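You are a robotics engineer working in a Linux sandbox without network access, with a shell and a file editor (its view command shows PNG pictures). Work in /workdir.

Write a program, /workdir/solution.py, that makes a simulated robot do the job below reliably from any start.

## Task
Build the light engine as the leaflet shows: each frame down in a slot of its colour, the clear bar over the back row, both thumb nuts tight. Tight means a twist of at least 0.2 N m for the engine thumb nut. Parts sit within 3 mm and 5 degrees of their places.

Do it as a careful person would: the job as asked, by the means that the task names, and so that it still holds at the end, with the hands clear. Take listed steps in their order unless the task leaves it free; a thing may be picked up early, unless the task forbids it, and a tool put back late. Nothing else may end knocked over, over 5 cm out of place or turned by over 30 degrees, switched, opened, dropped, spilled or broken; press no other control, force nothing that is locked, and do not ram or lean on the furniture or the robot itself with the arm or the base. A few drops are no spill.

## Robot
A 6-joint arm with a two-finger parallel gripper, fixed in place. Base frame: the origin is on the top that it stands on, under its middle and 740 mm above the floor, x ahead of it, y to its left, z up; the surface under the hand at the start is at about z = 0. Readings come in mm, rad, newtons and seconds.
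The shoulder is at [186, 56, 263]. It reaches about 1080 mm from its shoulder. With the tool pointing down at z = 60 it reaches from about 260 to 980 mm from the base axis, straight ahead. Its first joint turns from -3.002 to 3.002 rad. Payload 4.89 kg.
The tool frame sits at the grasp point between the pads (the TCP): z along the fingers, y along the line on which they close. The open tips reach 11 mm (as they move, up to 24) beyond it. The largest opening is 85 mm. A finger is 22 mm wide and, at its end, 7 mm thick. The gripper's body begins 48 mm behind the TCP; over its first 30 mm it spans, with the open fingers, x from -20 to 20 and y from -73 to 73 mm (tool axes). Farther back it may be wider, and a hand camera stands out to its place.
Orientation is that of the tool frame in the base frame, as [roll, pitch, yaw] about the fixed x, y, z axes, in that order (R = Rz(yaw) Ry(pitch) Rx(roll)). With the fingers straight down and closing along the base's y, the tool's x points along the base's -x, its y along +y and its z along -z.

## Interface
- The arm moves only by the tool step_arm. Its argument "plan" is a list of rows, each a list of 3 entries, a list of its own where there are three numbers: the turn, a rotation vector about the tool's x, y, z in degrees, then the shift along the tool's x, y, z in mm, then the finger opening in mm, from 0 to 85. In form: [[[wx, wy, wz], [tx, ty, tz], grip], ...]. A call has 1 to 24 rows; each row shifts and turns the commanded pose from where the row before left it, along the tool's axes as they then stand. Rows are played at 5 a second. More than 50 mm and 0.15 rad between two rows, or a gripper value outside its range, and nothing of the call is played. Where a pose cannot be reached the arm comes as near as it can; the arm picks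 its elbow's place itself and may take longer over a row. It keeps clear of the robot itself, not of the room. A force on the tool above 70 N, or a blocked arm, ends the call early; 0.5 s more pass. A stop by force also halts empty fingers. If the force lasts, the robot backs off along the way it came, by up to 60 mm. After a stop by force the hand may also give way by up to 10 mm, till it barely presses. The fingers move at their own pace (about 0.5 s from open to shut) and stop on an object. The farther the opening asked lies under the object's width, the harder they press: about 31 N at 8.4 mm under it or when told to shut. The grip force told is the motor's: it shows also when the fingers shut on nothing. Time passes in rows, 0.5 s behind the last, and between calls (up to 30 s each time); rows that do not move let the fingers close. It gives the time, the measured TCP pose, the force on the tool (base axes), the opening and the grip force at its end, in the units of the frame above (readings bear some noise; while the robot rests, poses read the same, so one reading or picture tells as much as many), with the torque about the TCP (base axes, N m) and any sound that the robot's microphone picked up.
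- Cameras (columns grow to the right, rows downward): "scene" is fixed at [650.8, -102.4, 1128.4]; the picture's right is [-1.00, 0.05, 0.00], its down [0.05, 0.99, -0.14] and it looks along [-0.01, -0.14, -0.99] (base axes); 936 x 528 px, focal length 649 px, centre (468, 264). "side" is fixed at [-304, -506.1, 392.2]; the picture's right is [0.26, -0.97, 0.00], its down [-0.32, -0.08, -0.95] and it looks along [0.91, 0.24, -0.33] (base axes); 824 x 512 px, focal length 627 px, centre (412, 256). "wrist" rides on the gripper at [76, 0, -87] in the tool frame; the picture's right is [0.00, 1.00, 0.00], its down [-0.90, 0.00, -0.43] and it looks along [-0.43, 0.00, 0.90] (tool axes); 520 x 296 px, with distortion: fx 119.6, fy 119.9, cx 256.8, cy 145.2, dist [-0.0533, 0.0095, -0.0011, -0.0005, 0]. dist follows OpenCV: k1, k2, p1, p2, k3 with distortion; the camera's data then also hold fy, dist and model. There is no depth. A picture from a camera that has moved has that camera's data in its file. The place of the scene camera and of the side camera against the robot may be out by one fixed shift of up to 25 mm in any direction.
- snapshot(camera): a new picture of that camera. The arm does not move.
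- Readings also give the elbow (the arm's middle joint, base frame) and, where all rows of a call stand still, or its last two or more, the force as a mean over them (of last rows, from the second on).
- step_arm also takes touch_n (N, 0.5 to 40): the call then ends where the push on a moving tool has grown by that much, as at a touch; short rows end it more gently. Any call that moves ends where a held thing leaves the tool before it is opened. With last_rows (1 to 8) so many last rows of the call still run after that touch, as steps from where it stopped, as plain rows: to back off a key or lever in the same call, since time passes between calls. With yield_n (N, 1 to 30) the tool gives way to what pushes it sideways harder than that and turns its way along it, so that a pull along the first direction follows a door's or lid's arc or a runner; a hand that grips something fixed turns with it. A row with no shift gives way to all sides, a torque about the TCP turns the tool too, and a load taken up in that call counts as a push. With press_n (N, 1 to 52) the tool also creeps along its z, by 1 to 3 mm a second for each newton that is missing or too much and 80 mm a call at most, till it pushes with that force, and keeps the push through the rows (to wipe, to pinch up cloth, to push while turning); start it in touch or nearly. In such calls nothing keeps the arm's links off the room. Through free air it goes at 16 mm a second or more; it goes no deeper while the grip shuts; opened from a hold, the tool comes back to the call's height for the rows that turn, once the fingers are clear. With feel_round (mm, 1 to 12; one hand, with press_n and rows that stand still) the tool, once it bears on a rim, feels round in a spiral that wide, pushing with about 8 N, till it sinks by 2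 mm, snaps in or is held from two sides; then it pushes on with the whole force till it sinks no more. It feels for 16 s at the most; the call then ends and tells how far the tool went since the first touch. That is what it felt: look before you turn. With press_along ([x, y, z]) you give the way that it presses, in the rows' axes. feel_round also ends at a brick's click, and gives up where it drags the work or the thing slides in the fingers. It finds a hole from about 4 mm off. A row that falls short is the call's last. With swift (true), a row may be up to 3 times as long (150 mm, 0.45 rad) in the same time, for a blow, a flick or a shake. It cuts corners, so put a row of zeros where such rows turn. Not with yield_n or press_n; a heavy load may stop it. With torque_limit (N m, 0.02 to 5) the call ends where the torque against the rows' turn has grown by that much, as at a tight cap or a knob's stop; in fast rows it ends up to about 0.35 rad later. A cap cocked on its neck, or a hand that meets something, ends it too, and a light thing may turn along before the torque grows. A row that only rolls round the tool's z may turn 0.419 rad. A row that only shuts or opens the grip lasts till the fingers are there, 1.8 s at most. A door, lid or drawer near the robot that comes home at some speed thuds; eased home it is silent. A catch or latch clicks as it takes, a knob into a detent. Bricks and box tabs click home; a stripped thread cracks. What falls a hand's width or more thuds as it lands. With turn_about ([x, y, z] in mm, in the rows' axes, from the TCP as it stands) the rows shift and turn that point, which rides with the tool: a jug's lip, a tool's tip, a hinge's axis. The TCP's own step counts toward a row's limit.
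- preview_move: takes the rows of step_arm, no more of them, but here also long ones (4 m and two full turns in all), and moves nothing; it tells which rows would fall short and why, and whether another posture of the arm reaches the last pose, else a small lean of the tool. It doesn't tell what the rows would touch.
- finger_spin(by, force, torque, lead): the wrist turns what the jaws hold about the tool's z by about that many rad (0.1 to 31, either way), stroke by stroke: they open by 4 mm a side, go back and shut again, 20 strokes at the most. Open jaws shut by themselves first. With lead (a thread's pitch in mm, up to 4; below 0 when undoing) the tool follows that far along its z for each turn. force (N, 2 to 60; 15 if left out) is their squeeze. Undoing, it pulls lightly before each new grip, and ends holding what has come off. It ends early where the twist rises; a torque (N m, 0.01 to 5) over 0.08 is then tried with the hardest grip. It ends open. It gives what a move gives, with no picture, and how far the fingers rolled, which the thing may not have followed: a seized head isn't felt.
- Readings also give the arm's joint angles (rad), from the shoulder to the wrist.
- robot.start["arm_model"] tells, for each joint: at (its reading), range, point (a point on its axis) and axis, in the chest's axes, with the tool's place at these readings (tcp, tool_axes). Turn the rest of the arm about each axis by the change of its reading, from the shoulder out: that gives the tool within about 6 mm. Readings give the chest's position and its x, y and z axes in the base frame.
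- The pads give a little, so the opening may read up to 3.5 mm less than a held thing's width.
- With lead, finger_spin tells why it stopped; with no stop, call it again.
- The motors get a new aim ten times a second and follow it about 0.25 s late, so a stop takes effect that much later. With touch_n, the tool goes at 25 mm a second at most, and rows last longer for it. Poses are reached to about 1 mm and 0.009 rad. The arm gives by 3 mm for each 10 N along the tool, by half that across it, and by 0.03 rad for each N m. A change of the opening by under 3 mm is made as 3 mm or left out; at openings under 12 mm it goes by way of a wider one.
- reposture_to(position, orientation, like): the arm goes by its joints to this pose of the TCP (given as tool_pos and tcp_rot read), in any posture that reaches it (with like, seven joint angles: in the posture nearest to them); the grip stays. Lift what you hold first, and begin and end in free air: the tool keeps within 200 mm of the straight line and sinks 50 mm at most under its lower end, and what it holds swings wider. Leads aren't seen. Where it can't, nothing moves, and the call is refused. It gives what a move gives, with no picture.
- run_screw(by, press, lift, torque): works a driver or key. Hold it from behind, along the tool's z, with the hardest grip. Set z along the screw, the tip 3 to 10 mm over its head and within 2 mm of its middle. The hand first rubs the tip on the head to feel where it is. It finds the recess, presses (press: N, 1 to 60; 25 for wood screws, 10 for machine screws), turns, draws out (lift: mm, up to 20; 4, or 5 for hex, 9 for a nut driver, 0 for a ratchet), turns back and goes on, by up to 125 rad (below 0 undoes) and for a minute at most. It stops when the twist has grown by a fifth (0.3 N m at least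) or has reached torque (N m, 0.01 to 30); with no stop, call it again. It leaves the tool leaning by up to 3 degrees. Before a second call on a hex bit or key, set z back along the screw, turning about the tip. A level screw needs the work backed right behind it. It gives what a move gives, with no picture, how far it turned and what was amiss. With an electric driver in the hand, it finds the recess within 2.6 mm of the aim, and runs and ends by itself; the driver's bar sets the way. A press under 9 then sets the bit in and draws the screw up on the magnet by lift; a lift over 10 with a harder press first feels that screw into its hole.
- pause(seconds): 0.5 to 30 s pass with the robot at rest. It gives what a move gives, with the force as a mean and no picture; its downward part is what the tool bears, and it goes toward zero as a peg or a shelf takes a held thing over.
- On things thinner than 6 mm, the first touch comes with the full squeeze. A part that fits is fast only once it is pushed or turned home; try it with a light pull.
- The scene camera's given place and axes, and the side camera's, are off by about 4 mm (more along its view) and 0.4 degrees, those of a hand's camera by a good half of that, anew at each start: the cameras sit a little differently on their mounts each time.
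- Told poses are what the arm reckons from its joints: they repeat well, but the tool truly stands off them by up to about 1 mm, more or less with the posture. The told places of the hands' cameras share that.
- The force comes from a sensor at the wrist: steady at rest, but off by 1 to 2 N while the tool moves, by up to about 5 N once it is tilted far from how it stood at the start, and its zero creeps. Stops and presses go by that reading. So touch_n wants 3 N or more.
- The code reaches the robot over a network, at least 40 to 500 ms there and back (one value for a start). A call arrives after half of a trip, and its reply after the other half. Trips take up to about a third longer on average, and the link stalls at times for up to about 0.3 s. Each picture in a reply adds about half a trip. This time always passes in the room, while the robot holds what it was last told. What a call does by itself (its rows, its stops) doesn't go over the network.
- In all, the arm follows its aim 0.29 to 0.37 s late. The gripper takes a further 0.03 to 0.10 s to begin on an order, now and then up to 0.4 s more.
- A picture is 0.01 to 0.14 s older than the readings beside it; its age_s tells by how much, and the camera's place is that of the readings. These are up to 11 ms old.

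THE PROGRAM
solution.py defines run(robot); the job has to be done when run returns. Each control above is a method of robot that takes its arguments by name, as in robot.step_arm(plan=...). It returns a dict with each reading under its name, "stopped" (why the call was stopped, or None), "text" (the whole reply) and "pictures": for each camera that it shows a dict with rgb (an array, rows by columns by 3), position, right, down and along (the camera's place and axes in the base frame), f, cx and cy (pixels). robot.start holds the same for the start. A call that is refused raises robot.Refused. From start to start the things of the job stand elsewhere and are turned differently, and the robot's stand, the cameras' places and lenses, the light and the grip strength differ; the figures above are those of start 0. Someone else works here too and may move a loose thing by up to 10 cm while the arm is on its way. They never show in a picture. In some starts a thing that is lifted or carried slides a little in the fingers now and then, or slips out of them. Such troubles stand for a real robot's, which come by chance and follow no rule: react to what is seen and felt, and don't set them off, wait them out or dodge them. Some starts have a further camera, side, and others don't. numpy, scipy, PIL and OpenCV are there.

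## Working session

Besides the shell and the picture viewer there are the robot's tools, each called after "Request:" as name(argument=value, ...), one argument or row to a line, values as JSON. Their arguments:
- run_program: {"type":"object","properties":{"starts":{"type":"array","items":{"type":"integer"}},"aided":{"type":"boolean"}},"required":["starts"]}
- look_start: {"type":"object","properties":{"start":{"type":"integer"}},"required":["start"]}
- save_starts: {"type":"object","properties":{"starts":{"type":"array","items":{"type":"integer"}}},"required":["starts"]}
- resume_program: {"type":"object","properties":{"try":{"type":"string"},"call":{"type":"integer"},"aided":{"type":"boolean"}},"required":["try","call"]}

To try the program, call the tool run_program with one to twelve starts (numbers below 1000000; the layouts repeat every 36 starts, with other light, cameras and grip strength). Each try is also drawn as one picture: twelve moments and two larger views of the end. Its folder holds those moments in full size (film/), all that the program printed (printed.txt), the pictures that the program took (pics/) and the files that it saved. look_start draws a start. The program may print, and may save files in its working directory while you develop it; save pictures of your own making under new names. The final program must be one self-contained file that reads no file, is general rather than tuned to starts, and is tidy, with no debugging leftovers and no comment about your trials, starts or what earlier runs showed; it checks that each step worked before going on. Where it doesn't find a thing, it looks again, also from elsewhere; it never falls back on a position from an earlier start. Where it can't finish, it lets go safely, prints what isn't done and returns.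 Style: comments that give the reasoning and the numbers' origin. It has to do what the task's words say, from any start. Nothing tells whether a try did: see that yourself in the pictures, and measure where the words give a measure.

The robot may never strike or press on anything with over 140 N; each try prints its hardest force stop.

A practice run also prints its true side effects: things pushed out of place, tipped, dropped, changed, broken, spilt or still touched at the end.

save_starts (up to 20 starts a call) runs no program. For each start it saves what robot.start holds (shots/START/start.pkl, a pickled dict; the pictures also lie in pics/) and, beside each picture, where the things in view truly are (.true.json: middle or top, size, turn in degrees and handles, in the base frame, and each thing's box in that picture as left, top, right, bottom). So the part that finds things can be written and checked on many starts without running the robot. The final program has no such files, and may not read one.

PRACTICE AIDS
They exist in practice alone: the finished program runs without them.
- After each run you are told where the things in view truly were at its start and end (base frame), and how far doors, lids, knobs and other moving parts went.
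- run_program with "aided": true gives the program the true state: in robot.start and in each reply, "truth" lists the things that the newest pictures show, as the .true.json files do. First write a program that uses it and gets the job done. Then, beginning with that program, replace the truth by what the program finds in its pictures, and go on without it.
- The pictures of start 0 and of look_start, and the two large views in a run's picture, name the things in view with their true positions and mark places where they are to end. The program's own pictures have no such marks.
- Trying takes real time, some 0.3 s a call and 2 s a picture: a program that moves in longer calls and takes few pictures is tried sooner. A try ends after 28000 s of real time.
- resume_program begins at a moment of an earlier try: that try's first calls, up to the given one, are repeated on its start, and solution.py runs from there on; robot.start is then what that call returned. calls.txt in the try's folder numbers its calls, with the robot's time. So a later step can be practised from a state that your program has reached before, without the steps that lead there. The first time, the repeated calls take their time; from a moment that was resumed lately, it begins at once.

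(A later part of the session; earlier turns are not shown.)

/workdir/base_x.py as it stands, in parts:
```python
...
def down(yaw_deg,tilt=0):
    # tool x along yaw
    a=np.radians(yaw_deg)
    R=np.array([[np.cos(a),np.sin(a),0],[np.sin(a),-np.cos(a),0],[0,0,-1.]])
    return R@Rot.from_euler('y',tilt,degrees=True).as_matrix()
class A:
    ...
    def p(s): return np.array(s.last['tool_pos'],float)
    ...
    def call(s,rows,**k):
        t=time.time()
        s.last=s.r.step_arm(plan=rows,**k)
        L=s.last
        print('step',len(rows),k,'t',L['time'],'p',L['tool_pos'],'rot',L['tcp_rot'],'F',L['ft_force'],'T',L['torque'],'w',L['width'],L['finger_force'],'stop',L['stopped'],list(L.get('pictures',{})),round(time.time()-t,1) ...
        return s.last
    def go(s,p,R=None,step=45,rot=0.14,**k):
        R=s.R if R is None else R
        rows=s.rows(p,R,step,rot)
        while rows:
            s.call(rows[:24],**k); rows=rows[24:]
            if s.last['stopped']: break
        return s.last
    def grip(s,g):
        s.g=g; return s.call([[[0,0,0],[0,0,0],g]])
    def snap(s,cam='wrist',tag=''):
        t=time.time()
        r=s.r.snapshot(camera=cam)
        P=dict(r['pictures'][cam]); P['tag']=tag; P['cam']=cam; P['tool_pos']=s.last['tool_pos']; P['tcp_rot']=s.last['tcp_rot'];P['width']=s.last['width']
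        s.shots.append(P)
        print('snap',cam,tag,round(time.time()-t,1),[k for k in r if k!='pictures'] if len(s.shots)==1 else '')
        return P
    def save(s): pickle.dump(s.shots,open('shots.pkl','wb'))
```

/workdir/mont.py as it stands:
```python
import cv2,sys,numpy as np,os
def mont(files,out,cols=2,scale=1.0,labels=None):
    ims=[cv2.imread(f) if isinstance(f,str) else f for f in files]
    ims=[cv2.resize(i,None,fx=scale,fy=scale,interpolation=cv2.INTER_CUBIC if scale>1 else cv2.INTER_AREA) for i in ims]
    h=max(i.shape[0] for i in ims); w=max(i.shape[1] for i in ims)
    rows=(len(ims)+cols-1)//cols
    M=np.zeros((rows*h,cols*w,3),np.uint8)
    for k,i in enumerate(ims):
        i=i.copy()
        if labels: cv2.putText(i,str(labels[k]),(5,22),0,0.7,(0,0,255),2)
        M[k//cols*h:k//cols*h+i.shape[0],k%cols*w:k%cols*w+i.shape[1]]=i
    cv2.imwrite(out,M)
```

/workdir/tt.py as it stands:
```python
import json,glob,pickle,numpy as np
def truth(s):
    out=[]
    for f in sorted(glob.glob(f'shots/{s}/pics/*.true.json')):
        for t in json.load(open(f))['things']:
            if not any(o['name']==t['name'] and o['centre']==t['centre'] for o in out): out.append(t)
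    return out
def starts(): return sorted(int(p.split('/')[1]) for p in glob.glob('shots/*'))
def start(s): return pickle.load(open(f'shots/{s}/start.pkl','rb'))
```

Request:
run_program(
  starts=[12],
  aided=true,
)

```text
start 12: the program ran to its end; ended at 29 s after 21 calls; force stops 0; side effects: none; picture: runs/004_start12/film.png
truly, at the start (base frame, mm): relay lens middle [247.0, -410.0, 26.0], turned 20.0 degrees; red picture panel middle [235.0, -376.0, 31.0], turned 20.0 degrees; fold mirror middle [223.0, -342.0, 26.0], turned 20.0 degrees; purple dichroic mirror middle [211.0, -308.0, 26.0], turned 20.0 degrees; fold mirror middle [199.0, -274.0, 26.0], turned 20.0 degrees; relay lens middle [187.0, -240.0, 26.0], turned 20.0 degrees; green picture panel middle [175.0, -206.0, 31.0], turned 20.0 degrees; lens array middle [749.0, -402.0, 26.0], turned 1.0 degrees; fold mirror middle [748.0, -366.0, 26.0], turned 1.0 degrees; blue picture panel middle [748.0, -330.0, 31.0], turned 1.0 degrees; polarising plate middle [747.0, -294.0, 26.0], turned 1.0 degrees; yellow dichroic mirror middle [746.0, -258.0, 26.0], turned 1.0 degrees; lens array middle [745.0, -222.0, 26.0], turned 1.0 degrees; condenser lens middle [744.0, -186.0, 26.0], turned 1.0 degrees; combining prism middle [146.0, -485.0, 17.0], turned 37.0 degrees; flanged zoom lens middle [902.0, -254.0, 24.0], turned 91.0 degrees
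truly, at the end (base frame, mm): relay lens middle [247.0, -410.0, 26.0], turned 20.0 degrees; red picture panel middle [235.0, -376.0, 31.0], turned 20.0 degrees; fold mirror middle [223.0, -342.0, 26.0], turned 20.0 degrees; purple dichroic mirror middle [211.0, -308.0, 26.0], turned 20.0 degrees; fold mirror middle [199.0, -274.0, 26.0], turned 20.0 degrees; relay lens middle [187.0, -240.0, 26.0], turned 20.0 degrees; green picture panel middle [175.0, -206.0, 31.0], turned 20.0 degrees; lens array middle [749.0, -402.0, 26.0], turned 1.0 degrees; fold mirror middle [748.0, -366.0, 26.0], turned 1.0 degrees; blue picture panel middle [748.0, -330.0, 31.0], turned 1.0 degrees; polarising plate middle [747.0, -294.0, 26.0], turned 1.0 degrees; yellow dichroic mirror middle [746.0, -258.0, 26.0], turned 1.0 degrees; lens array middle [745.0, -222.0, 26.0], turned 1.0 degrees; condenser lens middle [744.0, -186.0, 26.0], turned 1.0 degrees; combining prism middle [146.0, -485.0, 17.0], turned 37.0 degrees; flanged zoom lens middle [902.0, -254.0, 24.0], turned 91.0 degrees
.0, 17.0], 'size': [30.0, 30.0, 34.0], 'yaw': 37.0, 'tilt': 0, 'foot_top_z': [0.0, 34.0]}, {'name': 'flanged zoom lens', 'centre': [902.0, -254.0, 24.0], 'size': [52.0, 62.0, 48.0], 'yaw': 91.0, 'tilt': 0, 'foot_top_z': [0.0, 48.0]}]
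step 8 {} t 2.7 p [456.4, -330.7, 349.6] rot [3.14, 0.0, -3.14] F [0.2, 0.6, 0.4] T [-0.1, 0.03, 0.0] w 85.3 0.0 stop None [] 1.8
time: 2.7
tool_pos: [456.4, -330.7, 349.6]
tcp_rot: [3.14, 0.0, -3.14]
ft_force: [0.2, 0.6, 0.4]
torque: [-0.1, 0.03, 0.0]
width: 85.3
finger_force: 0.0
joint angles: [-0.958, 0.044, 0.0, 1.773, 1.817, 1.569, -0.96]
elbow: [76.1, -10.8, 688.0]
joints allow a turn about the tool's z of: [4.014, -2.094]
chest position: [0.2, -0.2, 263.0]
chest axes: [[1.0, -0.0001, 0.0], [0.0001, 1.0, 0.0], [0.0, 0.0, 1.0]]
snap scene  1.0 ['stopped', 'text', 'taken', 'truth']
step 3 {} t 5.0 p [500.3, -329.5, 249.8] rot [-3.141, -0.002, -3.14] F [0.4, 0.6, 0.6] T [-0.11, 0.05, 0.01] w 85.3 0.0 stop None [] 1.2
snap wrist  0.7 
step 6 {} t 7.9 p [500.1, -330.0, 249.7] rot [-3.141, 0.002, -2.358] F [0.6, 0.5, 0.5] T [-0.08, 0.08, 0.02] w 85.3 0.0 stop None [] 1.4
step 6 {} t 10.2 p [500.0, -329.9, 250.7] rot [-3.141, 0.001, -1.571] F [0.0, 0.0, 0.2] T [0.0, 0.01, -0.01] w 85.3 0.2 stop None [] 1.4
snap wrist  0.9 
step 3 {} t 12.5 p [469.3, -199.6, 229.7] rot [3.141, 0.341, -1.571] F [0.9, 1.1, 0.3] T [-0.19, 0.09, 0.05] w 85.3 0.0 stop None [] 1.2
snap wrist leaf 1.1 
step 3 {} t 14.8 p [560.4, -200.3, 229.9] rot [3.134, 0.354, -1.573] F [0.5, 1.2, 0.4] T [-0.23, 0.05, 0.03] w 85.3 0.1 stop None [] 1.2
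snap wrist leaf 0.8 
step 2 {} t 16.9 p [650.0, -199.6, 230.8] rot [-3.138, 0.354, -1.569] F [0.5, 0.7, 0.7] T [-0.15, 0.05, 0.02] w 85.3 0.0 stop None [] 1.1
snap wrist leaf 1.1 
step 3 {} t 19.2 p [559.6, -300.6, 230.3] rot [-3.136, -0.002, -1.576] F [0.4, 0.6, -0.1] T [-0.09, 0.08, 0.0] w 85.3 0.0 stop None [] 1.2
step 5 {} t 21.3 p [399.9, -251.4, 100.0] rot [-3.142, -0.004, -1.566] F [0.5, 0.4, 0.4] T [-0.08, 0.07, 0.01] w 85.3 0.1 stop None [] 1.5
snap wrist eng 0.8 
step 3 {} t 23.6 p [500.4, -249.1, 99.5] rot [3.136, -0.003, -1.565] F [0.3, 0.4, 0.4] T [-0.08, 0.02, -0.02] w 85.3 0.1 stop None [] 1.2
snap wrist eng 1.1 
step 3 {} t 25.9 p [599.7, -251.3, 100.7] rot [-3.14, 0.004, -1.574] F [0.0, 0.3, 0.3] T [-0.06, -0.01, 0.0] w 85.3 0.0 stop None [] 1.2
snap wrist eng 0.8 
step 5 {} t 28.6 p [498.6, -329.6, 249.9] rot [-3.135, 0.005, -1.572] F [0.8, 0.7, -0.2] T [-0.09, 0.12, -0.02] w 85.3 0.1 stop None [] 1.4
```

```bash
cd /workdir; ls runs/004_start12 runs/004_start12/pics; head -30 runs/004_start12/calls.txt; python3 -c "
from mont import *
import pickle
S=pickle.load(open('runs/004_start12/shots.pkl','rb'))
ims=[s['rgb'][:,:,::-1] for s in S if s['cam']=='wrist']
mont(ims,'v/m0.png',2,1.8,range(len(ims)))
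"
```

```text
runs/004_start12:
calls.txt
film
film.png
pics
printed.txt
shots.pkl
solution.py

runs/004_start12/pics:
000_scene.json
000_scene.png
000_side.json
000_side.png
000_wrist.json
000_wrist.png
002_scene.json
002_scene.png
004_wrist.json
004_wrist.png
008_wrist.json
008_wrist.png
010_wrist.json
010_wrist.png
012_wrist.json
012_wrist.png
015_wrist.json
015_wrist.png
018_wrist.json
018_wrist.png
021_wrist.json
021_wrist.png
023_wrist.json
023_wrist.png
1 2.7 s step_arm
2 3.1 s snapshot
3 5.0 s step_arm
4 5.4 s snapshot
5 7.9 s step_arm
6 10.2 s step_arm
7 10.6 s snapshot
8 12.5 s step_arm
9 12.8 s snapshot
10 14.8 s step_arm
11 15.1 s snapshot
12 16.9 s step_arm
13 17.4 s snapshot
14 19.2 s step_arm
15 21.3 s step_arm
16 21.7 s snapshot
17 23.6 s step_arm
18 24.0 s snapshot
19 25.9 s step_arm
20 26.3 s snapshot
21 28.6 s step_arm
```

View /workdir/v/m0.png

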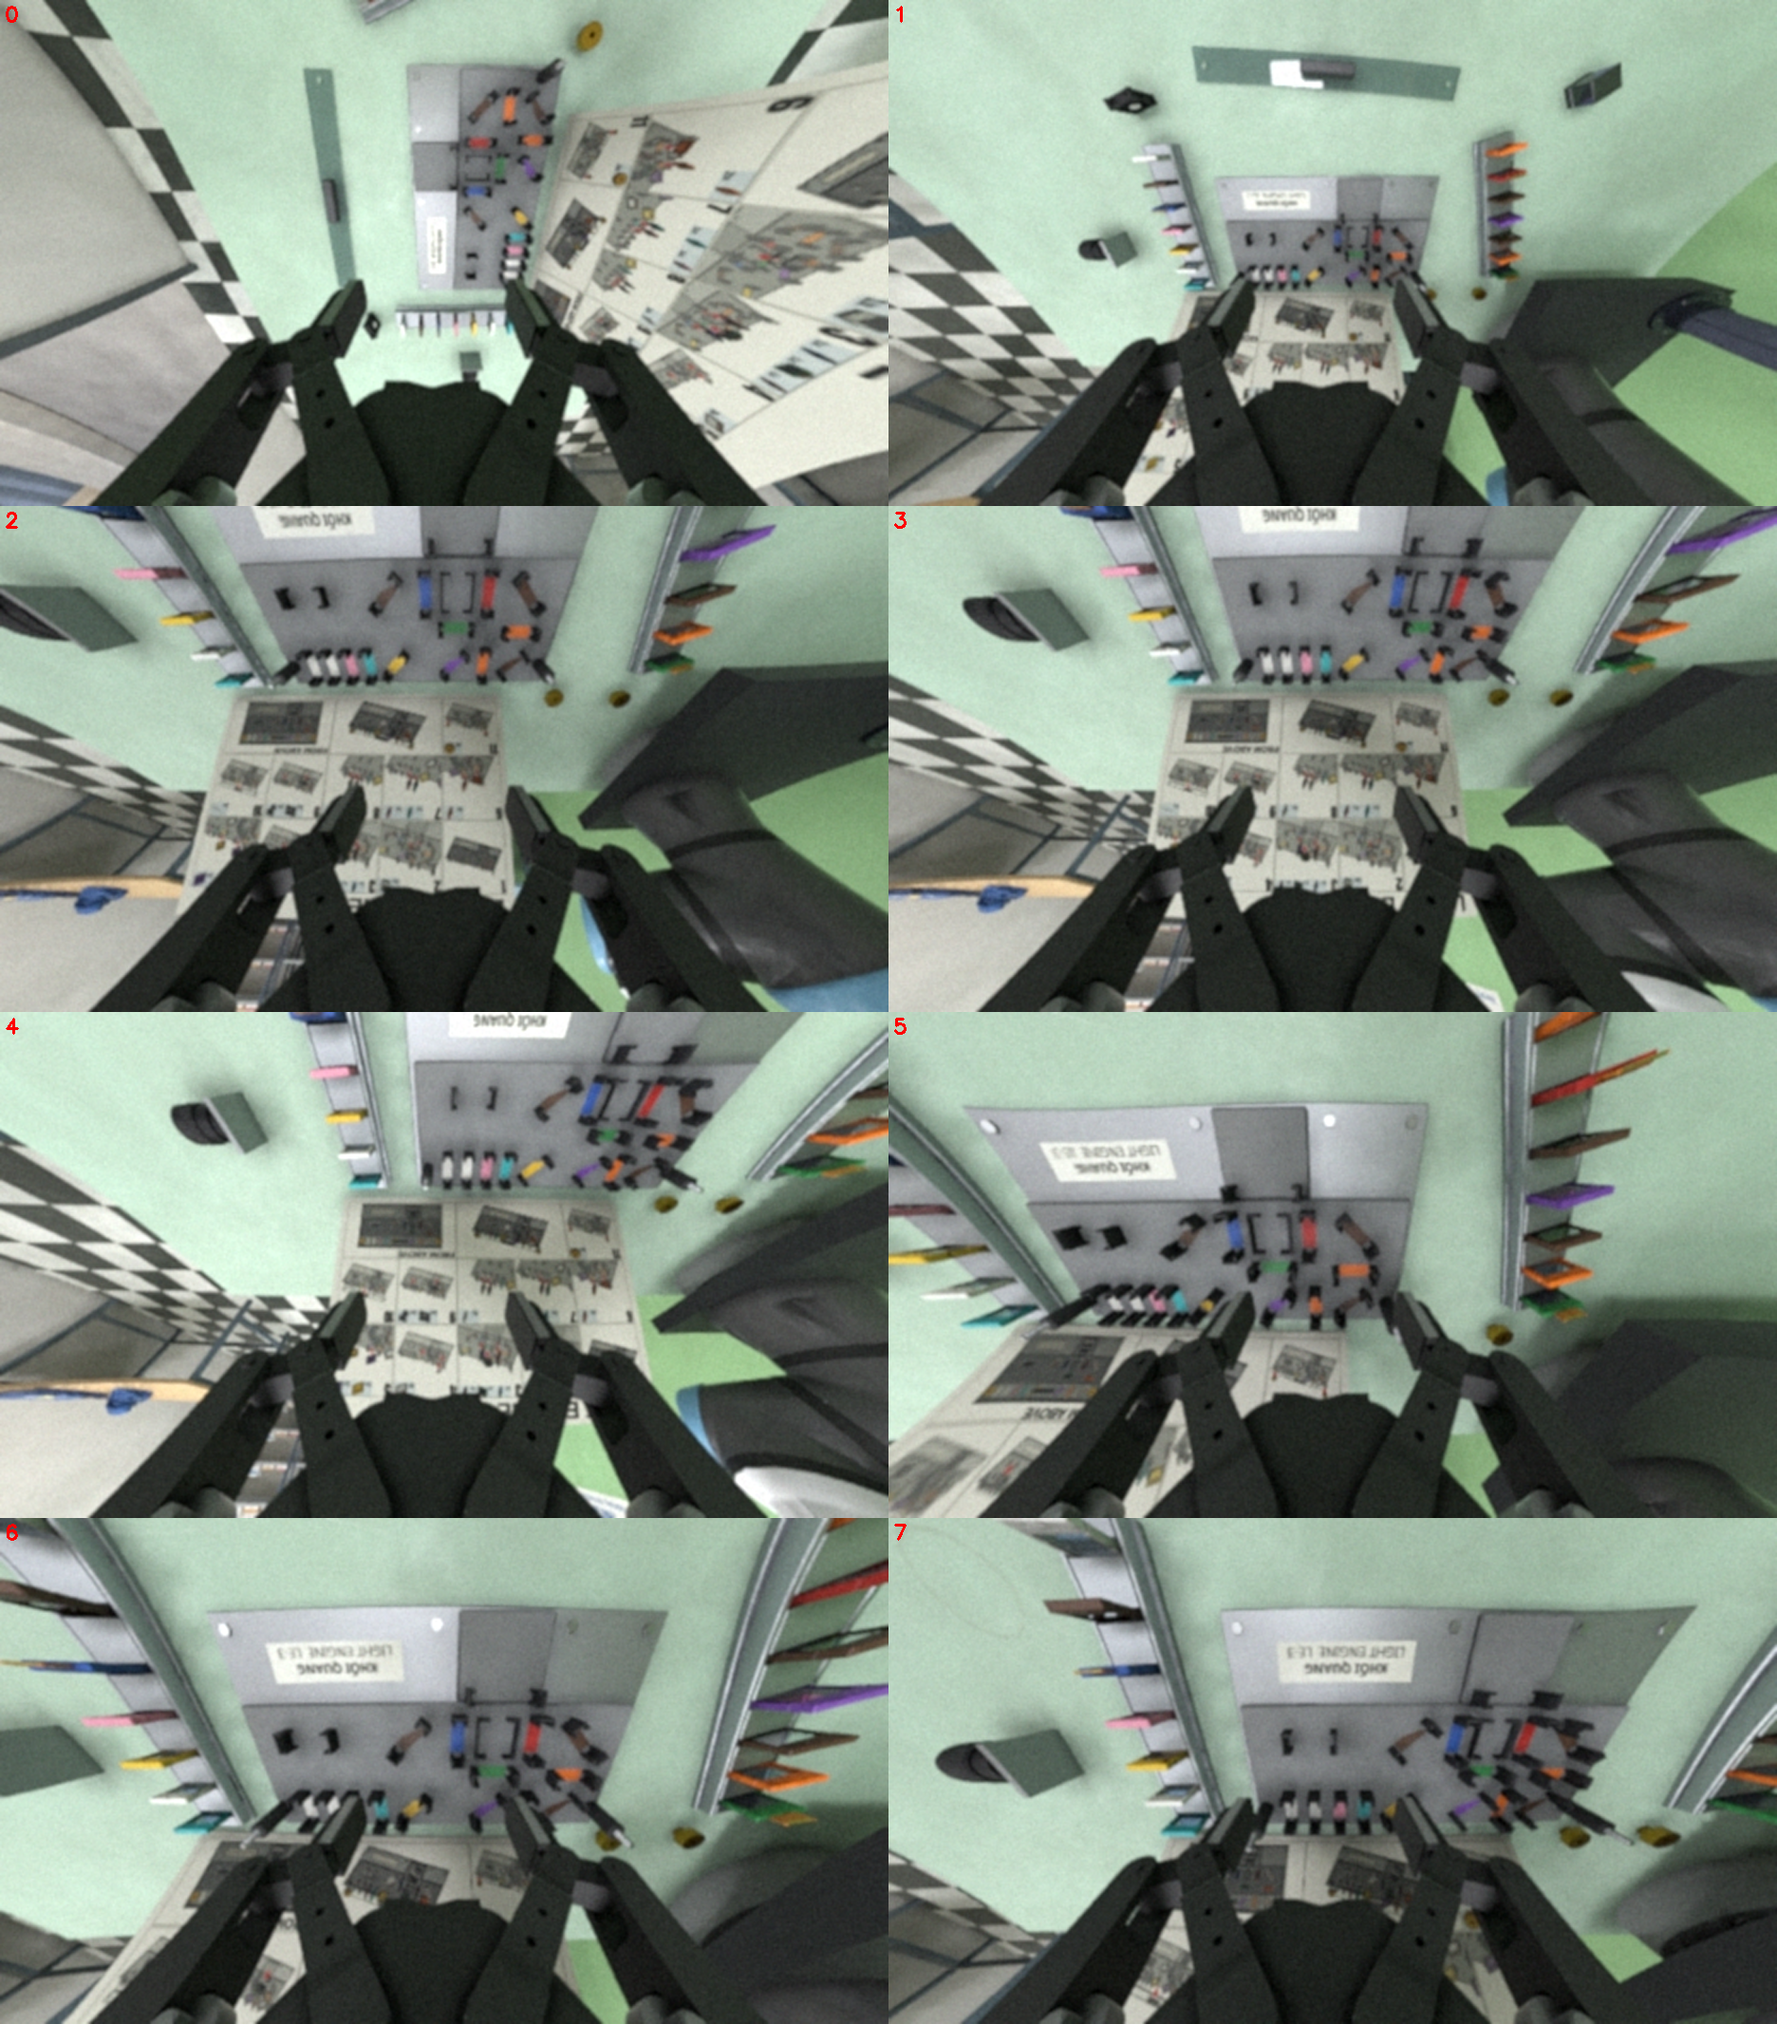

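```bash
cd /workdir; ls -la runs/004_start12/film; cat > leaf.py <<'E'
import cv2,numpy as np,glob
ref=cv2.imread('shots/20/pics/000_scene.png')
src=np.float32([[296,0],[575,-6],[563,163],[329,177]])
W,H=1800,1260
Hm=cv2.getPerspectiveTransform(src,np.float32([[0,0],[W,0],[W,H],[0,H]]))
R=cv2.warpPerspective(ref,Hm,(W,H),flags=cv2.INTER_CUBIC)
sift=cv2.SIFT_create()
for it in range(2):
    Rs=cv2.resize(R,None,fx=1/3,fy=1/3,interpolation=cv2.INTER_AREA)
    g0=cv2.cvtColor(Rs,6)
    k0,d0=sift.detectAndCompute(g0,None)
    acc=np.zeros((H,W,3));ws=np.zeros((H,W,1));n=0
    for f in sorted(glob.glob('shots/*/pics/000_s*.png')):
        im=cv2.imread(f); im2=cv2.resize(im,None,fx=2,fy=2,interpolation=cv2.INTER_CUBIC)
        k,d=sift.detectAndCompute(cv2.cvtColor(im2,6),None)
        m=[a for a,b in cv2.BFMatcher().knnMatch(d0,d,k=2) if a.distance<0.75*b.distance]
        if len(m)<25: continue
        Hh,inl=cv2.findHomography(np.float32([k0[a.queryIdx].pt for a in m]),np.float32([k[a.trainIdx].pt for a in m]),cv2.RANSAC,2)
        if inl is None or inl.sum()<25: continue
        w=cv2.warpPerspective(im2,Hh,g0.shape[::-1],flags=cv2.INTER_CUBIC|cv2.WARP_INVERSE_MAP)
        ok=cv2.warpPerspective(np.ones(im2.shape[:2],np.uint8),Hh,g0.shape[::-1],flags=cv2.WARP_INVERSE_MAP)
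        ok=cv2.erode(ok,np.ones((7,7)))
        try:
            cc,D=cv2.findTransformECC(g0,cv2.cvtColor(w,6),np.eye(3,dtype=np.float32),cv2.MOTION_HOMOGRAPHY,(3,50,1e-5),ok,1)
        except: continue
        if cc<0.8: continue
        S=np.array([[1/3,0,-1/3],[0,1/3,-1/3],[0,0,1]])
        T=Hh@D@S
        w=cv2.warpPerspective(im2,T,(W,H),flags=cv2.INTER_LANCZOS4|cv2.WARP_INVERSE_MAP).astype(float)
        ok=cv2.resize(ok,(W,H))[...,None].astype(float)
        w*= (R*ok).sum((0,1))/(w*ok).sum((0,1))
        dif=cv2.GaussianBlur(np.abs(cv2.GaussianBlur(w,(0,0),8)-cv2.GaussianBlur(R.astype(float),(0,0),8)).mean(2),(0,0),10)[...,None]
        wt=ok*np.exp(-(dif/15)**2)*cv2.Laplacian(cv2.cvtColor(w.astype(np.float32),6),cv2.CV_32F,ksize=7).std()**2+1e-9
        acc+=w*wt;ws+=wt;n+=1
    R=np.clip(acc/ws,0,255).astype(np.uint8);print(n)
Rf=R.astype(float); Rf=Rf+1.5*(Rf-cv2.GaussianBlur(Rf,(0,0),4))
cv2.imwrite('v/leaf.png',np.clip(Rf*1.25,0,255).astype(np.uint8))
E
python3 leaf.py
```

```text
total 2592
drwxr-xr-x 2 agent agent   4096 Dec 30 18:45 .
drwxr-xr-x 4 agent agent   4096 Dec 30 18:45 ..
-rw-r--r-- 1 agent agent 224179 Jan  1  1970 00_0s.png
-rw-r--r-- 1 agent agent 224179 Jan  1  1970 01_0s.png
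-rw-r--r-- 1 agent agent 229004 Jan  1  1970 02_3s.png
-rw-r--r-- 1 agent agent 229004 Jan  1  1970 03_3s.png
-rw-r--r-- 1 agent agent 211374 Jan  1  1970 04_10s.png
-rw-r--r-- 1 agent agent 211374 Jan  1  1970 05_10s.png
-rw-r--r-- 1 agent agent 205544 Jan  1  1970 06_17s.png
-rw-r--r-- 1 agent agent 205544 Jan  1  1970 07_17s.png
-rw-r--r-- 1 agent agent 210593 Jan  1  1970 08_24s.png
-rw-r--r-- 1 agent agent 210593 Jan  1  1970 09_24s.png
-rw-r--r-- 1 agent agent 230296 Jan  1  1970 10_29s.png
-rw-r--r-- 1 agent agent 230296 Jan  1  1970 11_29s.png
60
64
```

View /workdir/v/leaf.png

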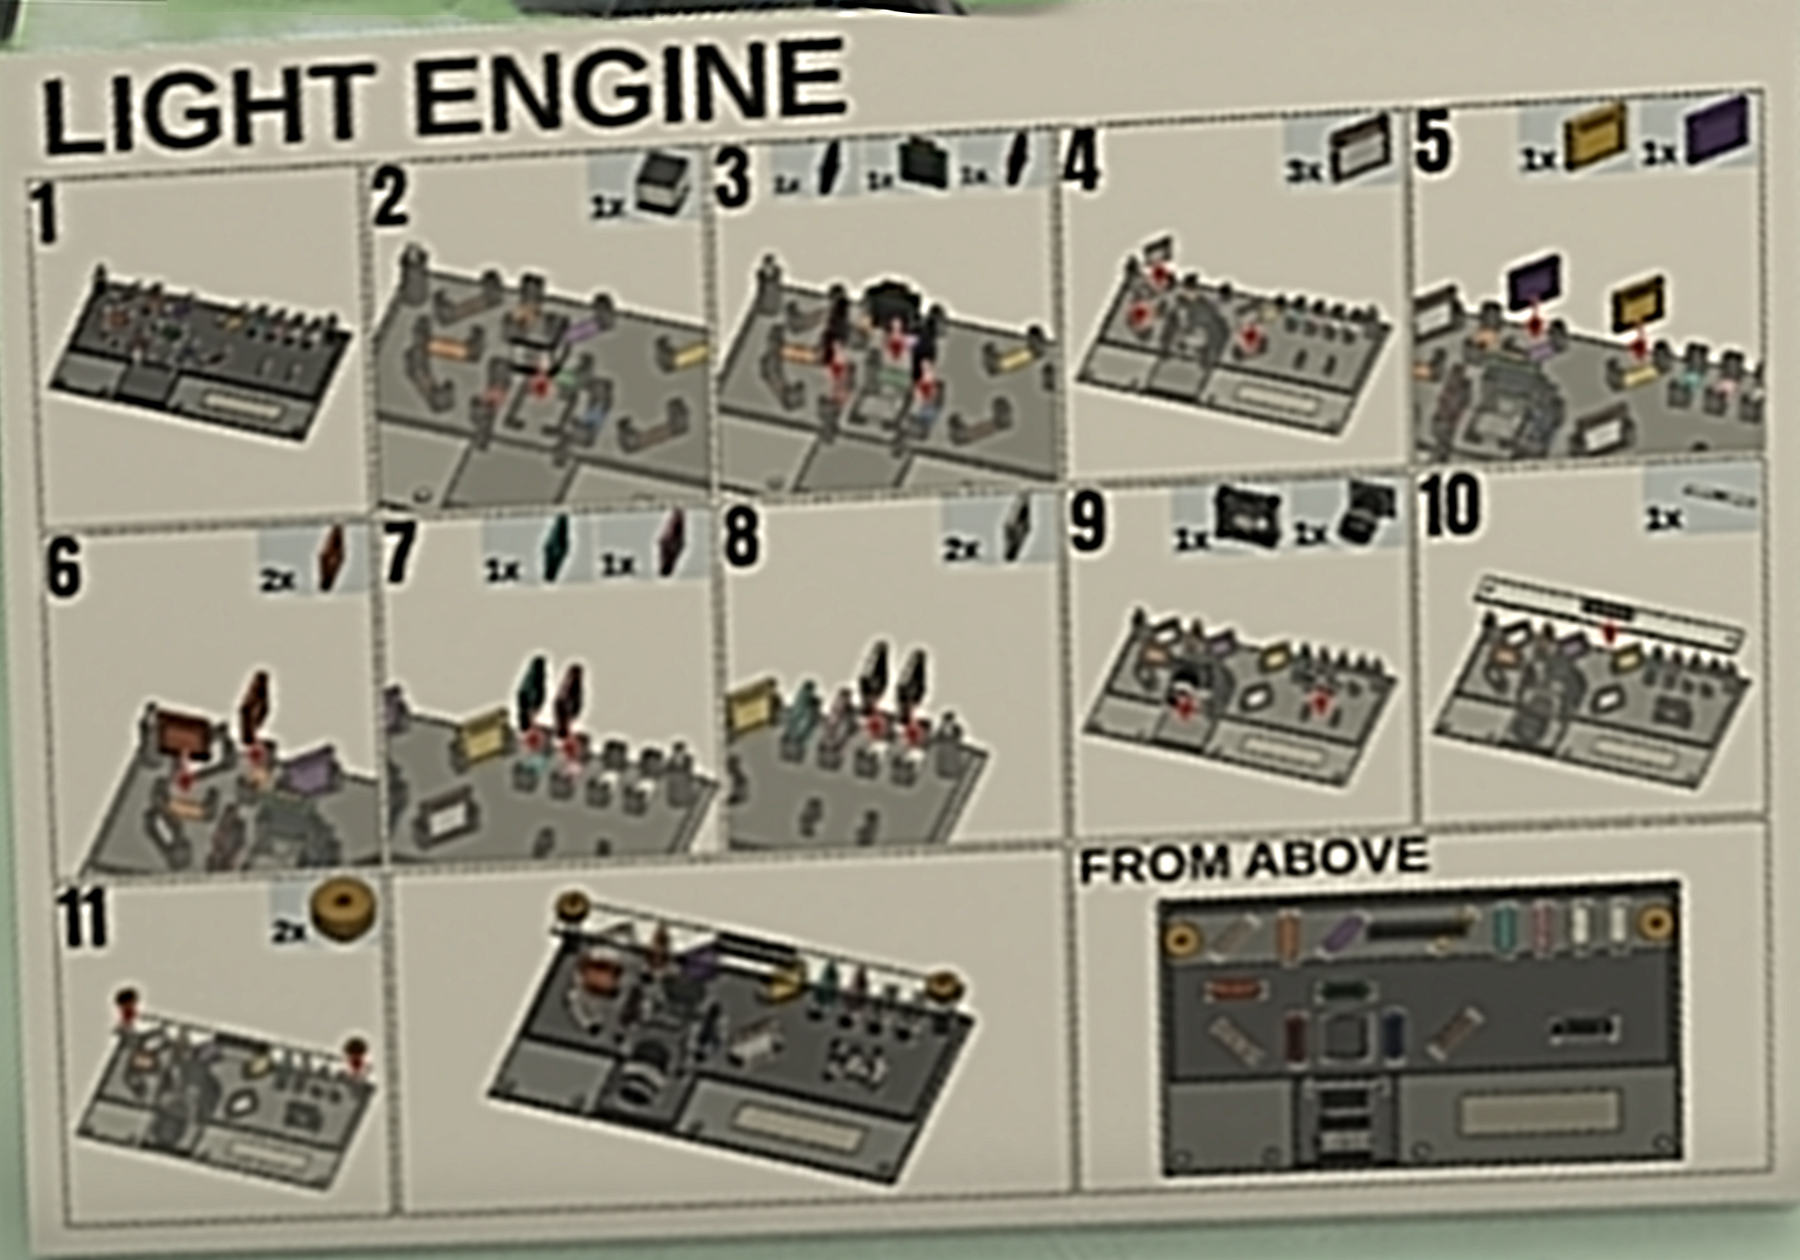

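```bash
cd /workdir; ls; cat > geo.py <<'E'
import numpy as np, cv2
def project(P,X):
    X=np.asarray(X,float); d=X-np.asarray(P['position'])
    z=d@P['along']; x=d@P['right']/z; y=d@P['down']/z
    if 'dist' in P:
        k1,k2,p1,p2,k3=P['dist']; r2=x*x+y*y; f=1+r2*(k1+r2*(k2+r2*k3))
        x,y=x*f+2*p1*x*y+p2*(r2+2*x*x), y*f+p1*(r2+2*y*y)+2*p2*x*y
    return np.stack([P['f']*x+P['cx'],P.get('fy',P['f'])*y+P['cy']],-1)
def ortho(P,c,yaw,w,h,z,res=0.25):
    a=np.radians(yaw);u=np.array([np.cos(a),np.sin(a)]);v=np.array([-np.sin(a),np.cos(a)])
    gx,gy=np.meshgrid(np.arange(-w/2,w/2,res),-np.arange(-h/2,h/2,res))
    X=np.dstack([c[0]+gx*u[0]+gy*v[0],c[1]+gx*u[1]+gy*v[1],np.full_like(gx,z)])
    uv=project(P,X).astype(np.float32)-0.5
    return cv2.remap(P['rgb'],uv[...,0],uv[...,1],cv2.INTER_CUBIC)
E
python3 -c "
from geo import *
from tt import *
from mont import *
import pickle
S=pickle.load(open('runs/004_start12/shots.pkl','rb'))
ims=[ortho(S[i],[500,-290],0,440,260,10,0.5)[:,:,::-1] for i in (0,1,2,6,7,8)]
mont(ims,'v/m0.png',2,1,range(len(ims)))
"
```

```text
base_x.py
leaf.py
mont.py
pics
runs
shots
solution.py
start0
tt.py
v
```

View /workdir/v/m0.png

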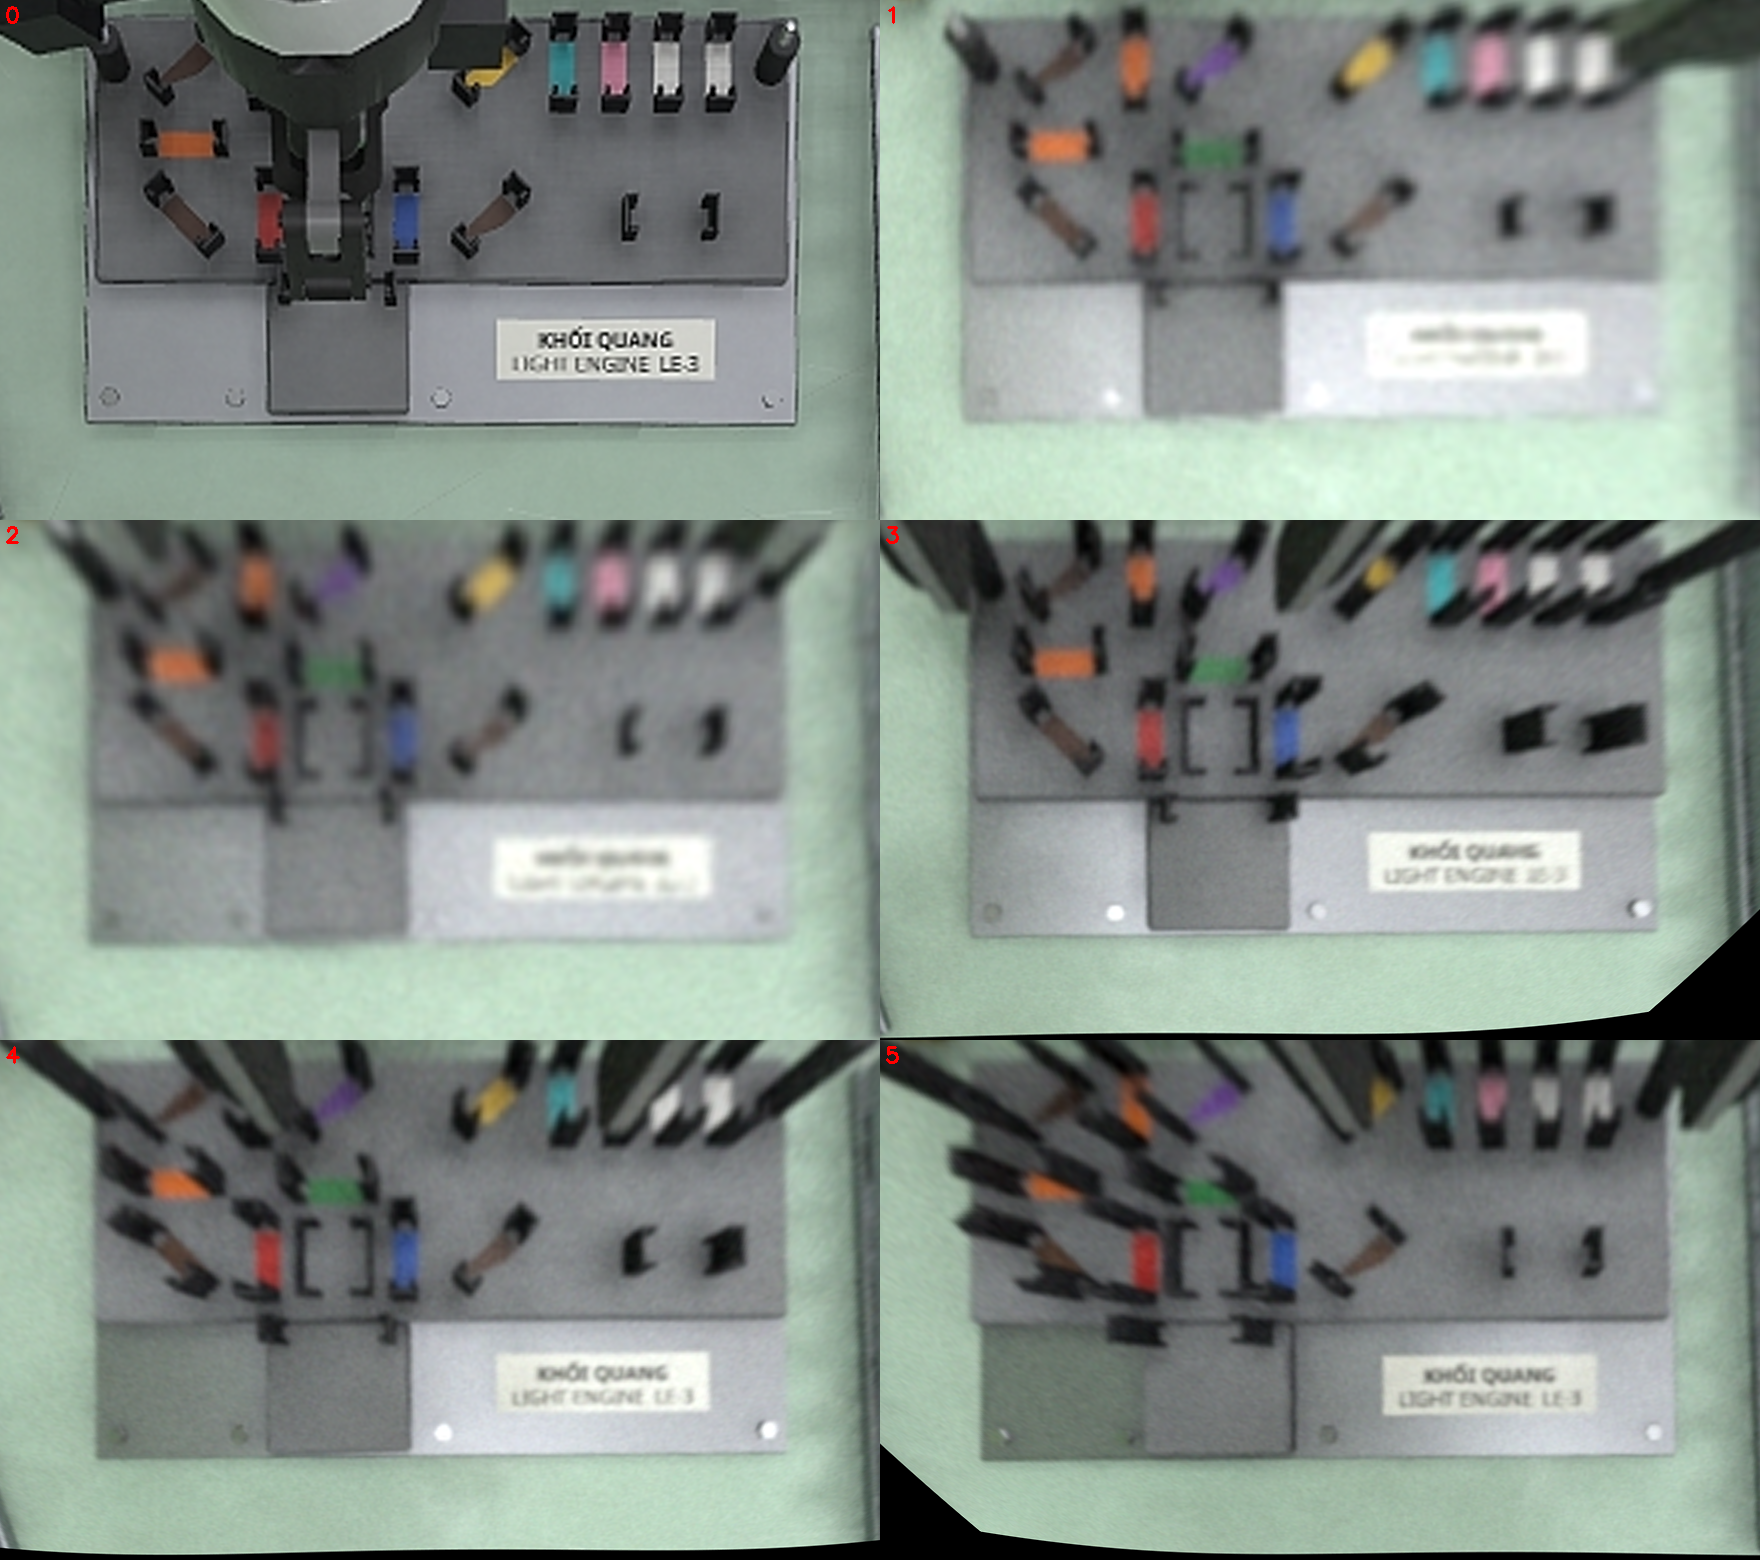

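```bash
cd /workdir; python3 -c "
from mont import *
def crop(s,c,x0,y0,w,h,f):
    im=cv2.imread(f'shots/{s}/pics/000_{c}.png')[y0:y0+h,x0:x0+w]
    im=(255*(im/255.)**0.7).astype(np.uint8)
    return cv2.resize(im,None,fx=f,fy=f,interpolation=cv2.INTER_CUBIC)
mont([crop(3,'side',330,230,340,282,5)],'v/m0.png',1)
mont([crop(16,'side',200,240,520,272,3.6)],'v/m1.png',1)
"
```

```text
(no output)
```

View /workdir/v/m0.png

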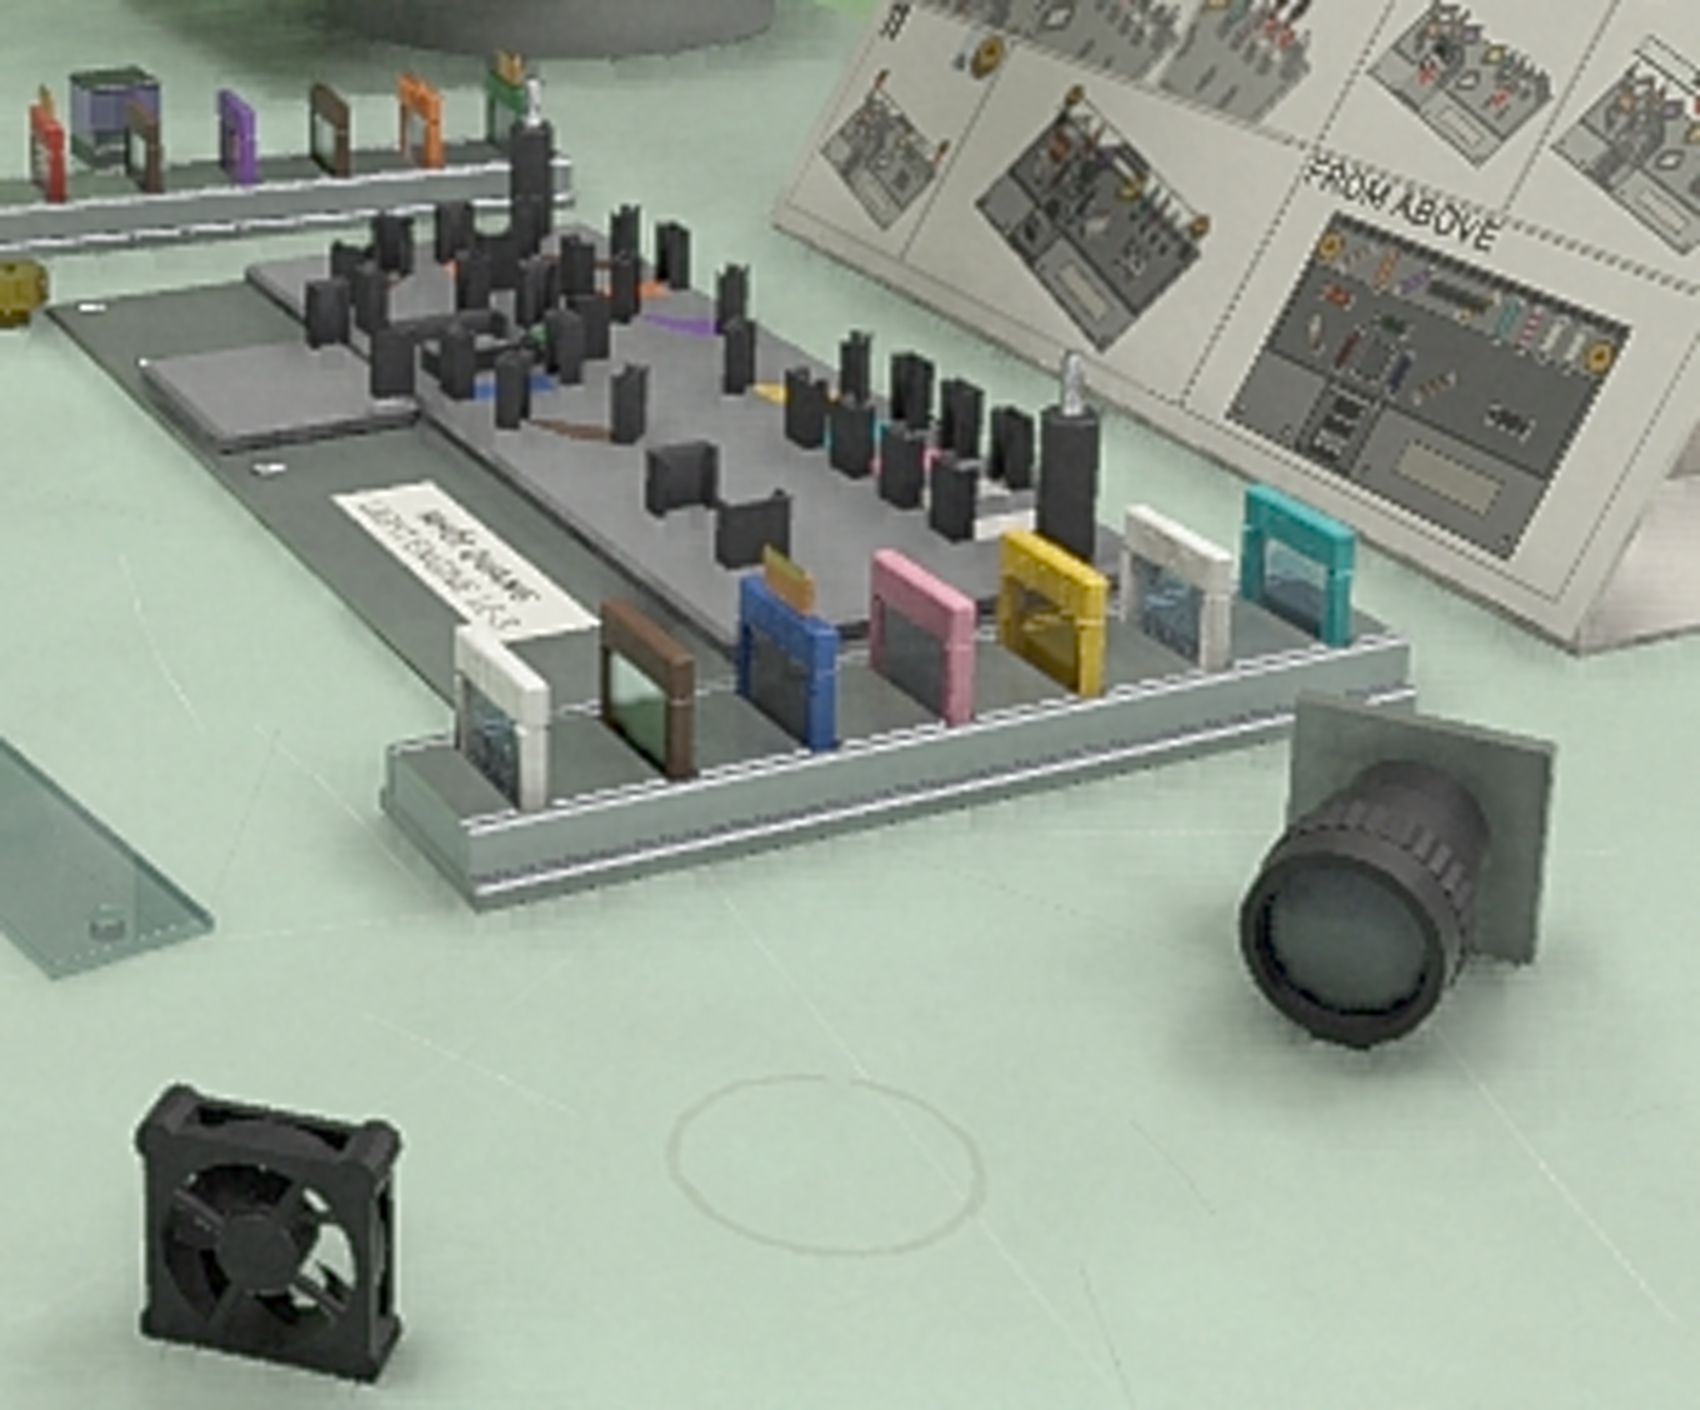

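```bash
cd /workdir; cat base_x.py > solution.py; cat >> solution.py <<'E'
def run(robot):
    a=A(robot)
    CAM=np.array([76,0,-87.])
    def view(c,yaw,tilt,tag,up=130):
        R=down(yaw,tilt); p=np.array(c,float)-R@CAM
        if up:
            a.go([a.p[0],a.p[1],max(up,a.p[2])]); a.go([p[0],p[1],max(up,p[2])],R)
        a.go(p,R,touch_n=6) if up else a.go(p,R)
        a.snap(tag=tag)
    a.go([456,-400,300]); a.grip(85)
    a.go([500,-400,200],down(270))
    # engine from the front, camera low
    for x in (380,440,500,560,620):
        view([x,-390,95],270,-25,'eng',up=110 if x==380 else 0)
    for x in (620,560,440,380):
        view([x,-310,135],270,-12,'eng',up=110 if x==620 else 0)
    # rack R
    view([749,-470,100],270,-25,'rackR')
    view([779,-400,110],270,-20,'rackR')
    view([765,-540,85],270,-25,'fan')
    view([902,-330,100],270,-25,'lens')
    view([500,-570,75],270,-25,'bar')
    view([350,-550,70],270,-25,'barend')
    view([146,-550,85],270,-25,'prism')
    view([235,-480,100],270,-25,'rackL')
    view([290,-215,100],270,-20,'nut',up=140)
    a.go([a.p[0],a.p[1],150]);a.go([400,-400,200],down(270))
    a.go([400,-450,200],down(360))
    view([215,-485,85],360,-25,'prism')
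    view([320,-300,110],360,-20,'rackL')
    view([700,-235,125],360,-20,'eng')
    view([700,-300,115],360,-20,'eng')
    view([840,-470,85],360,-25,'fan')
    view([830,-300,100],360,-25,'rackR')
    view([985,-254,100],360,-25,'lens')
    a.go([a.p[0],a.p[1],200]);a.go([800,-500,250],down(270)); a.go([300,-600,300]);
    a.snap('scene');a.snap('side')
    # how well small corrections converge
    tgt=np.array([400,-500,150.]);R=down(270)
    for i in range(6): a.go(tgt,R)
    for i in range(3): a.call([[[0,0,0],[0,0,0],85]])
    for i in range(4): a.call([[[0,0,0],[0.3,0,0],85]])
    for i in range(4): a.call([[[0,0,0],[0,0.3,0],85]]+[[[0,0,0],[0,0,0],85]]*3)
    for g in (60,40,20,14,8,0): a.grip(g); a.snap(tag='grip%d'%g); a.snap('side',tag='grip%d'%g)
    a.save()
E
```

```text
(no output)
```

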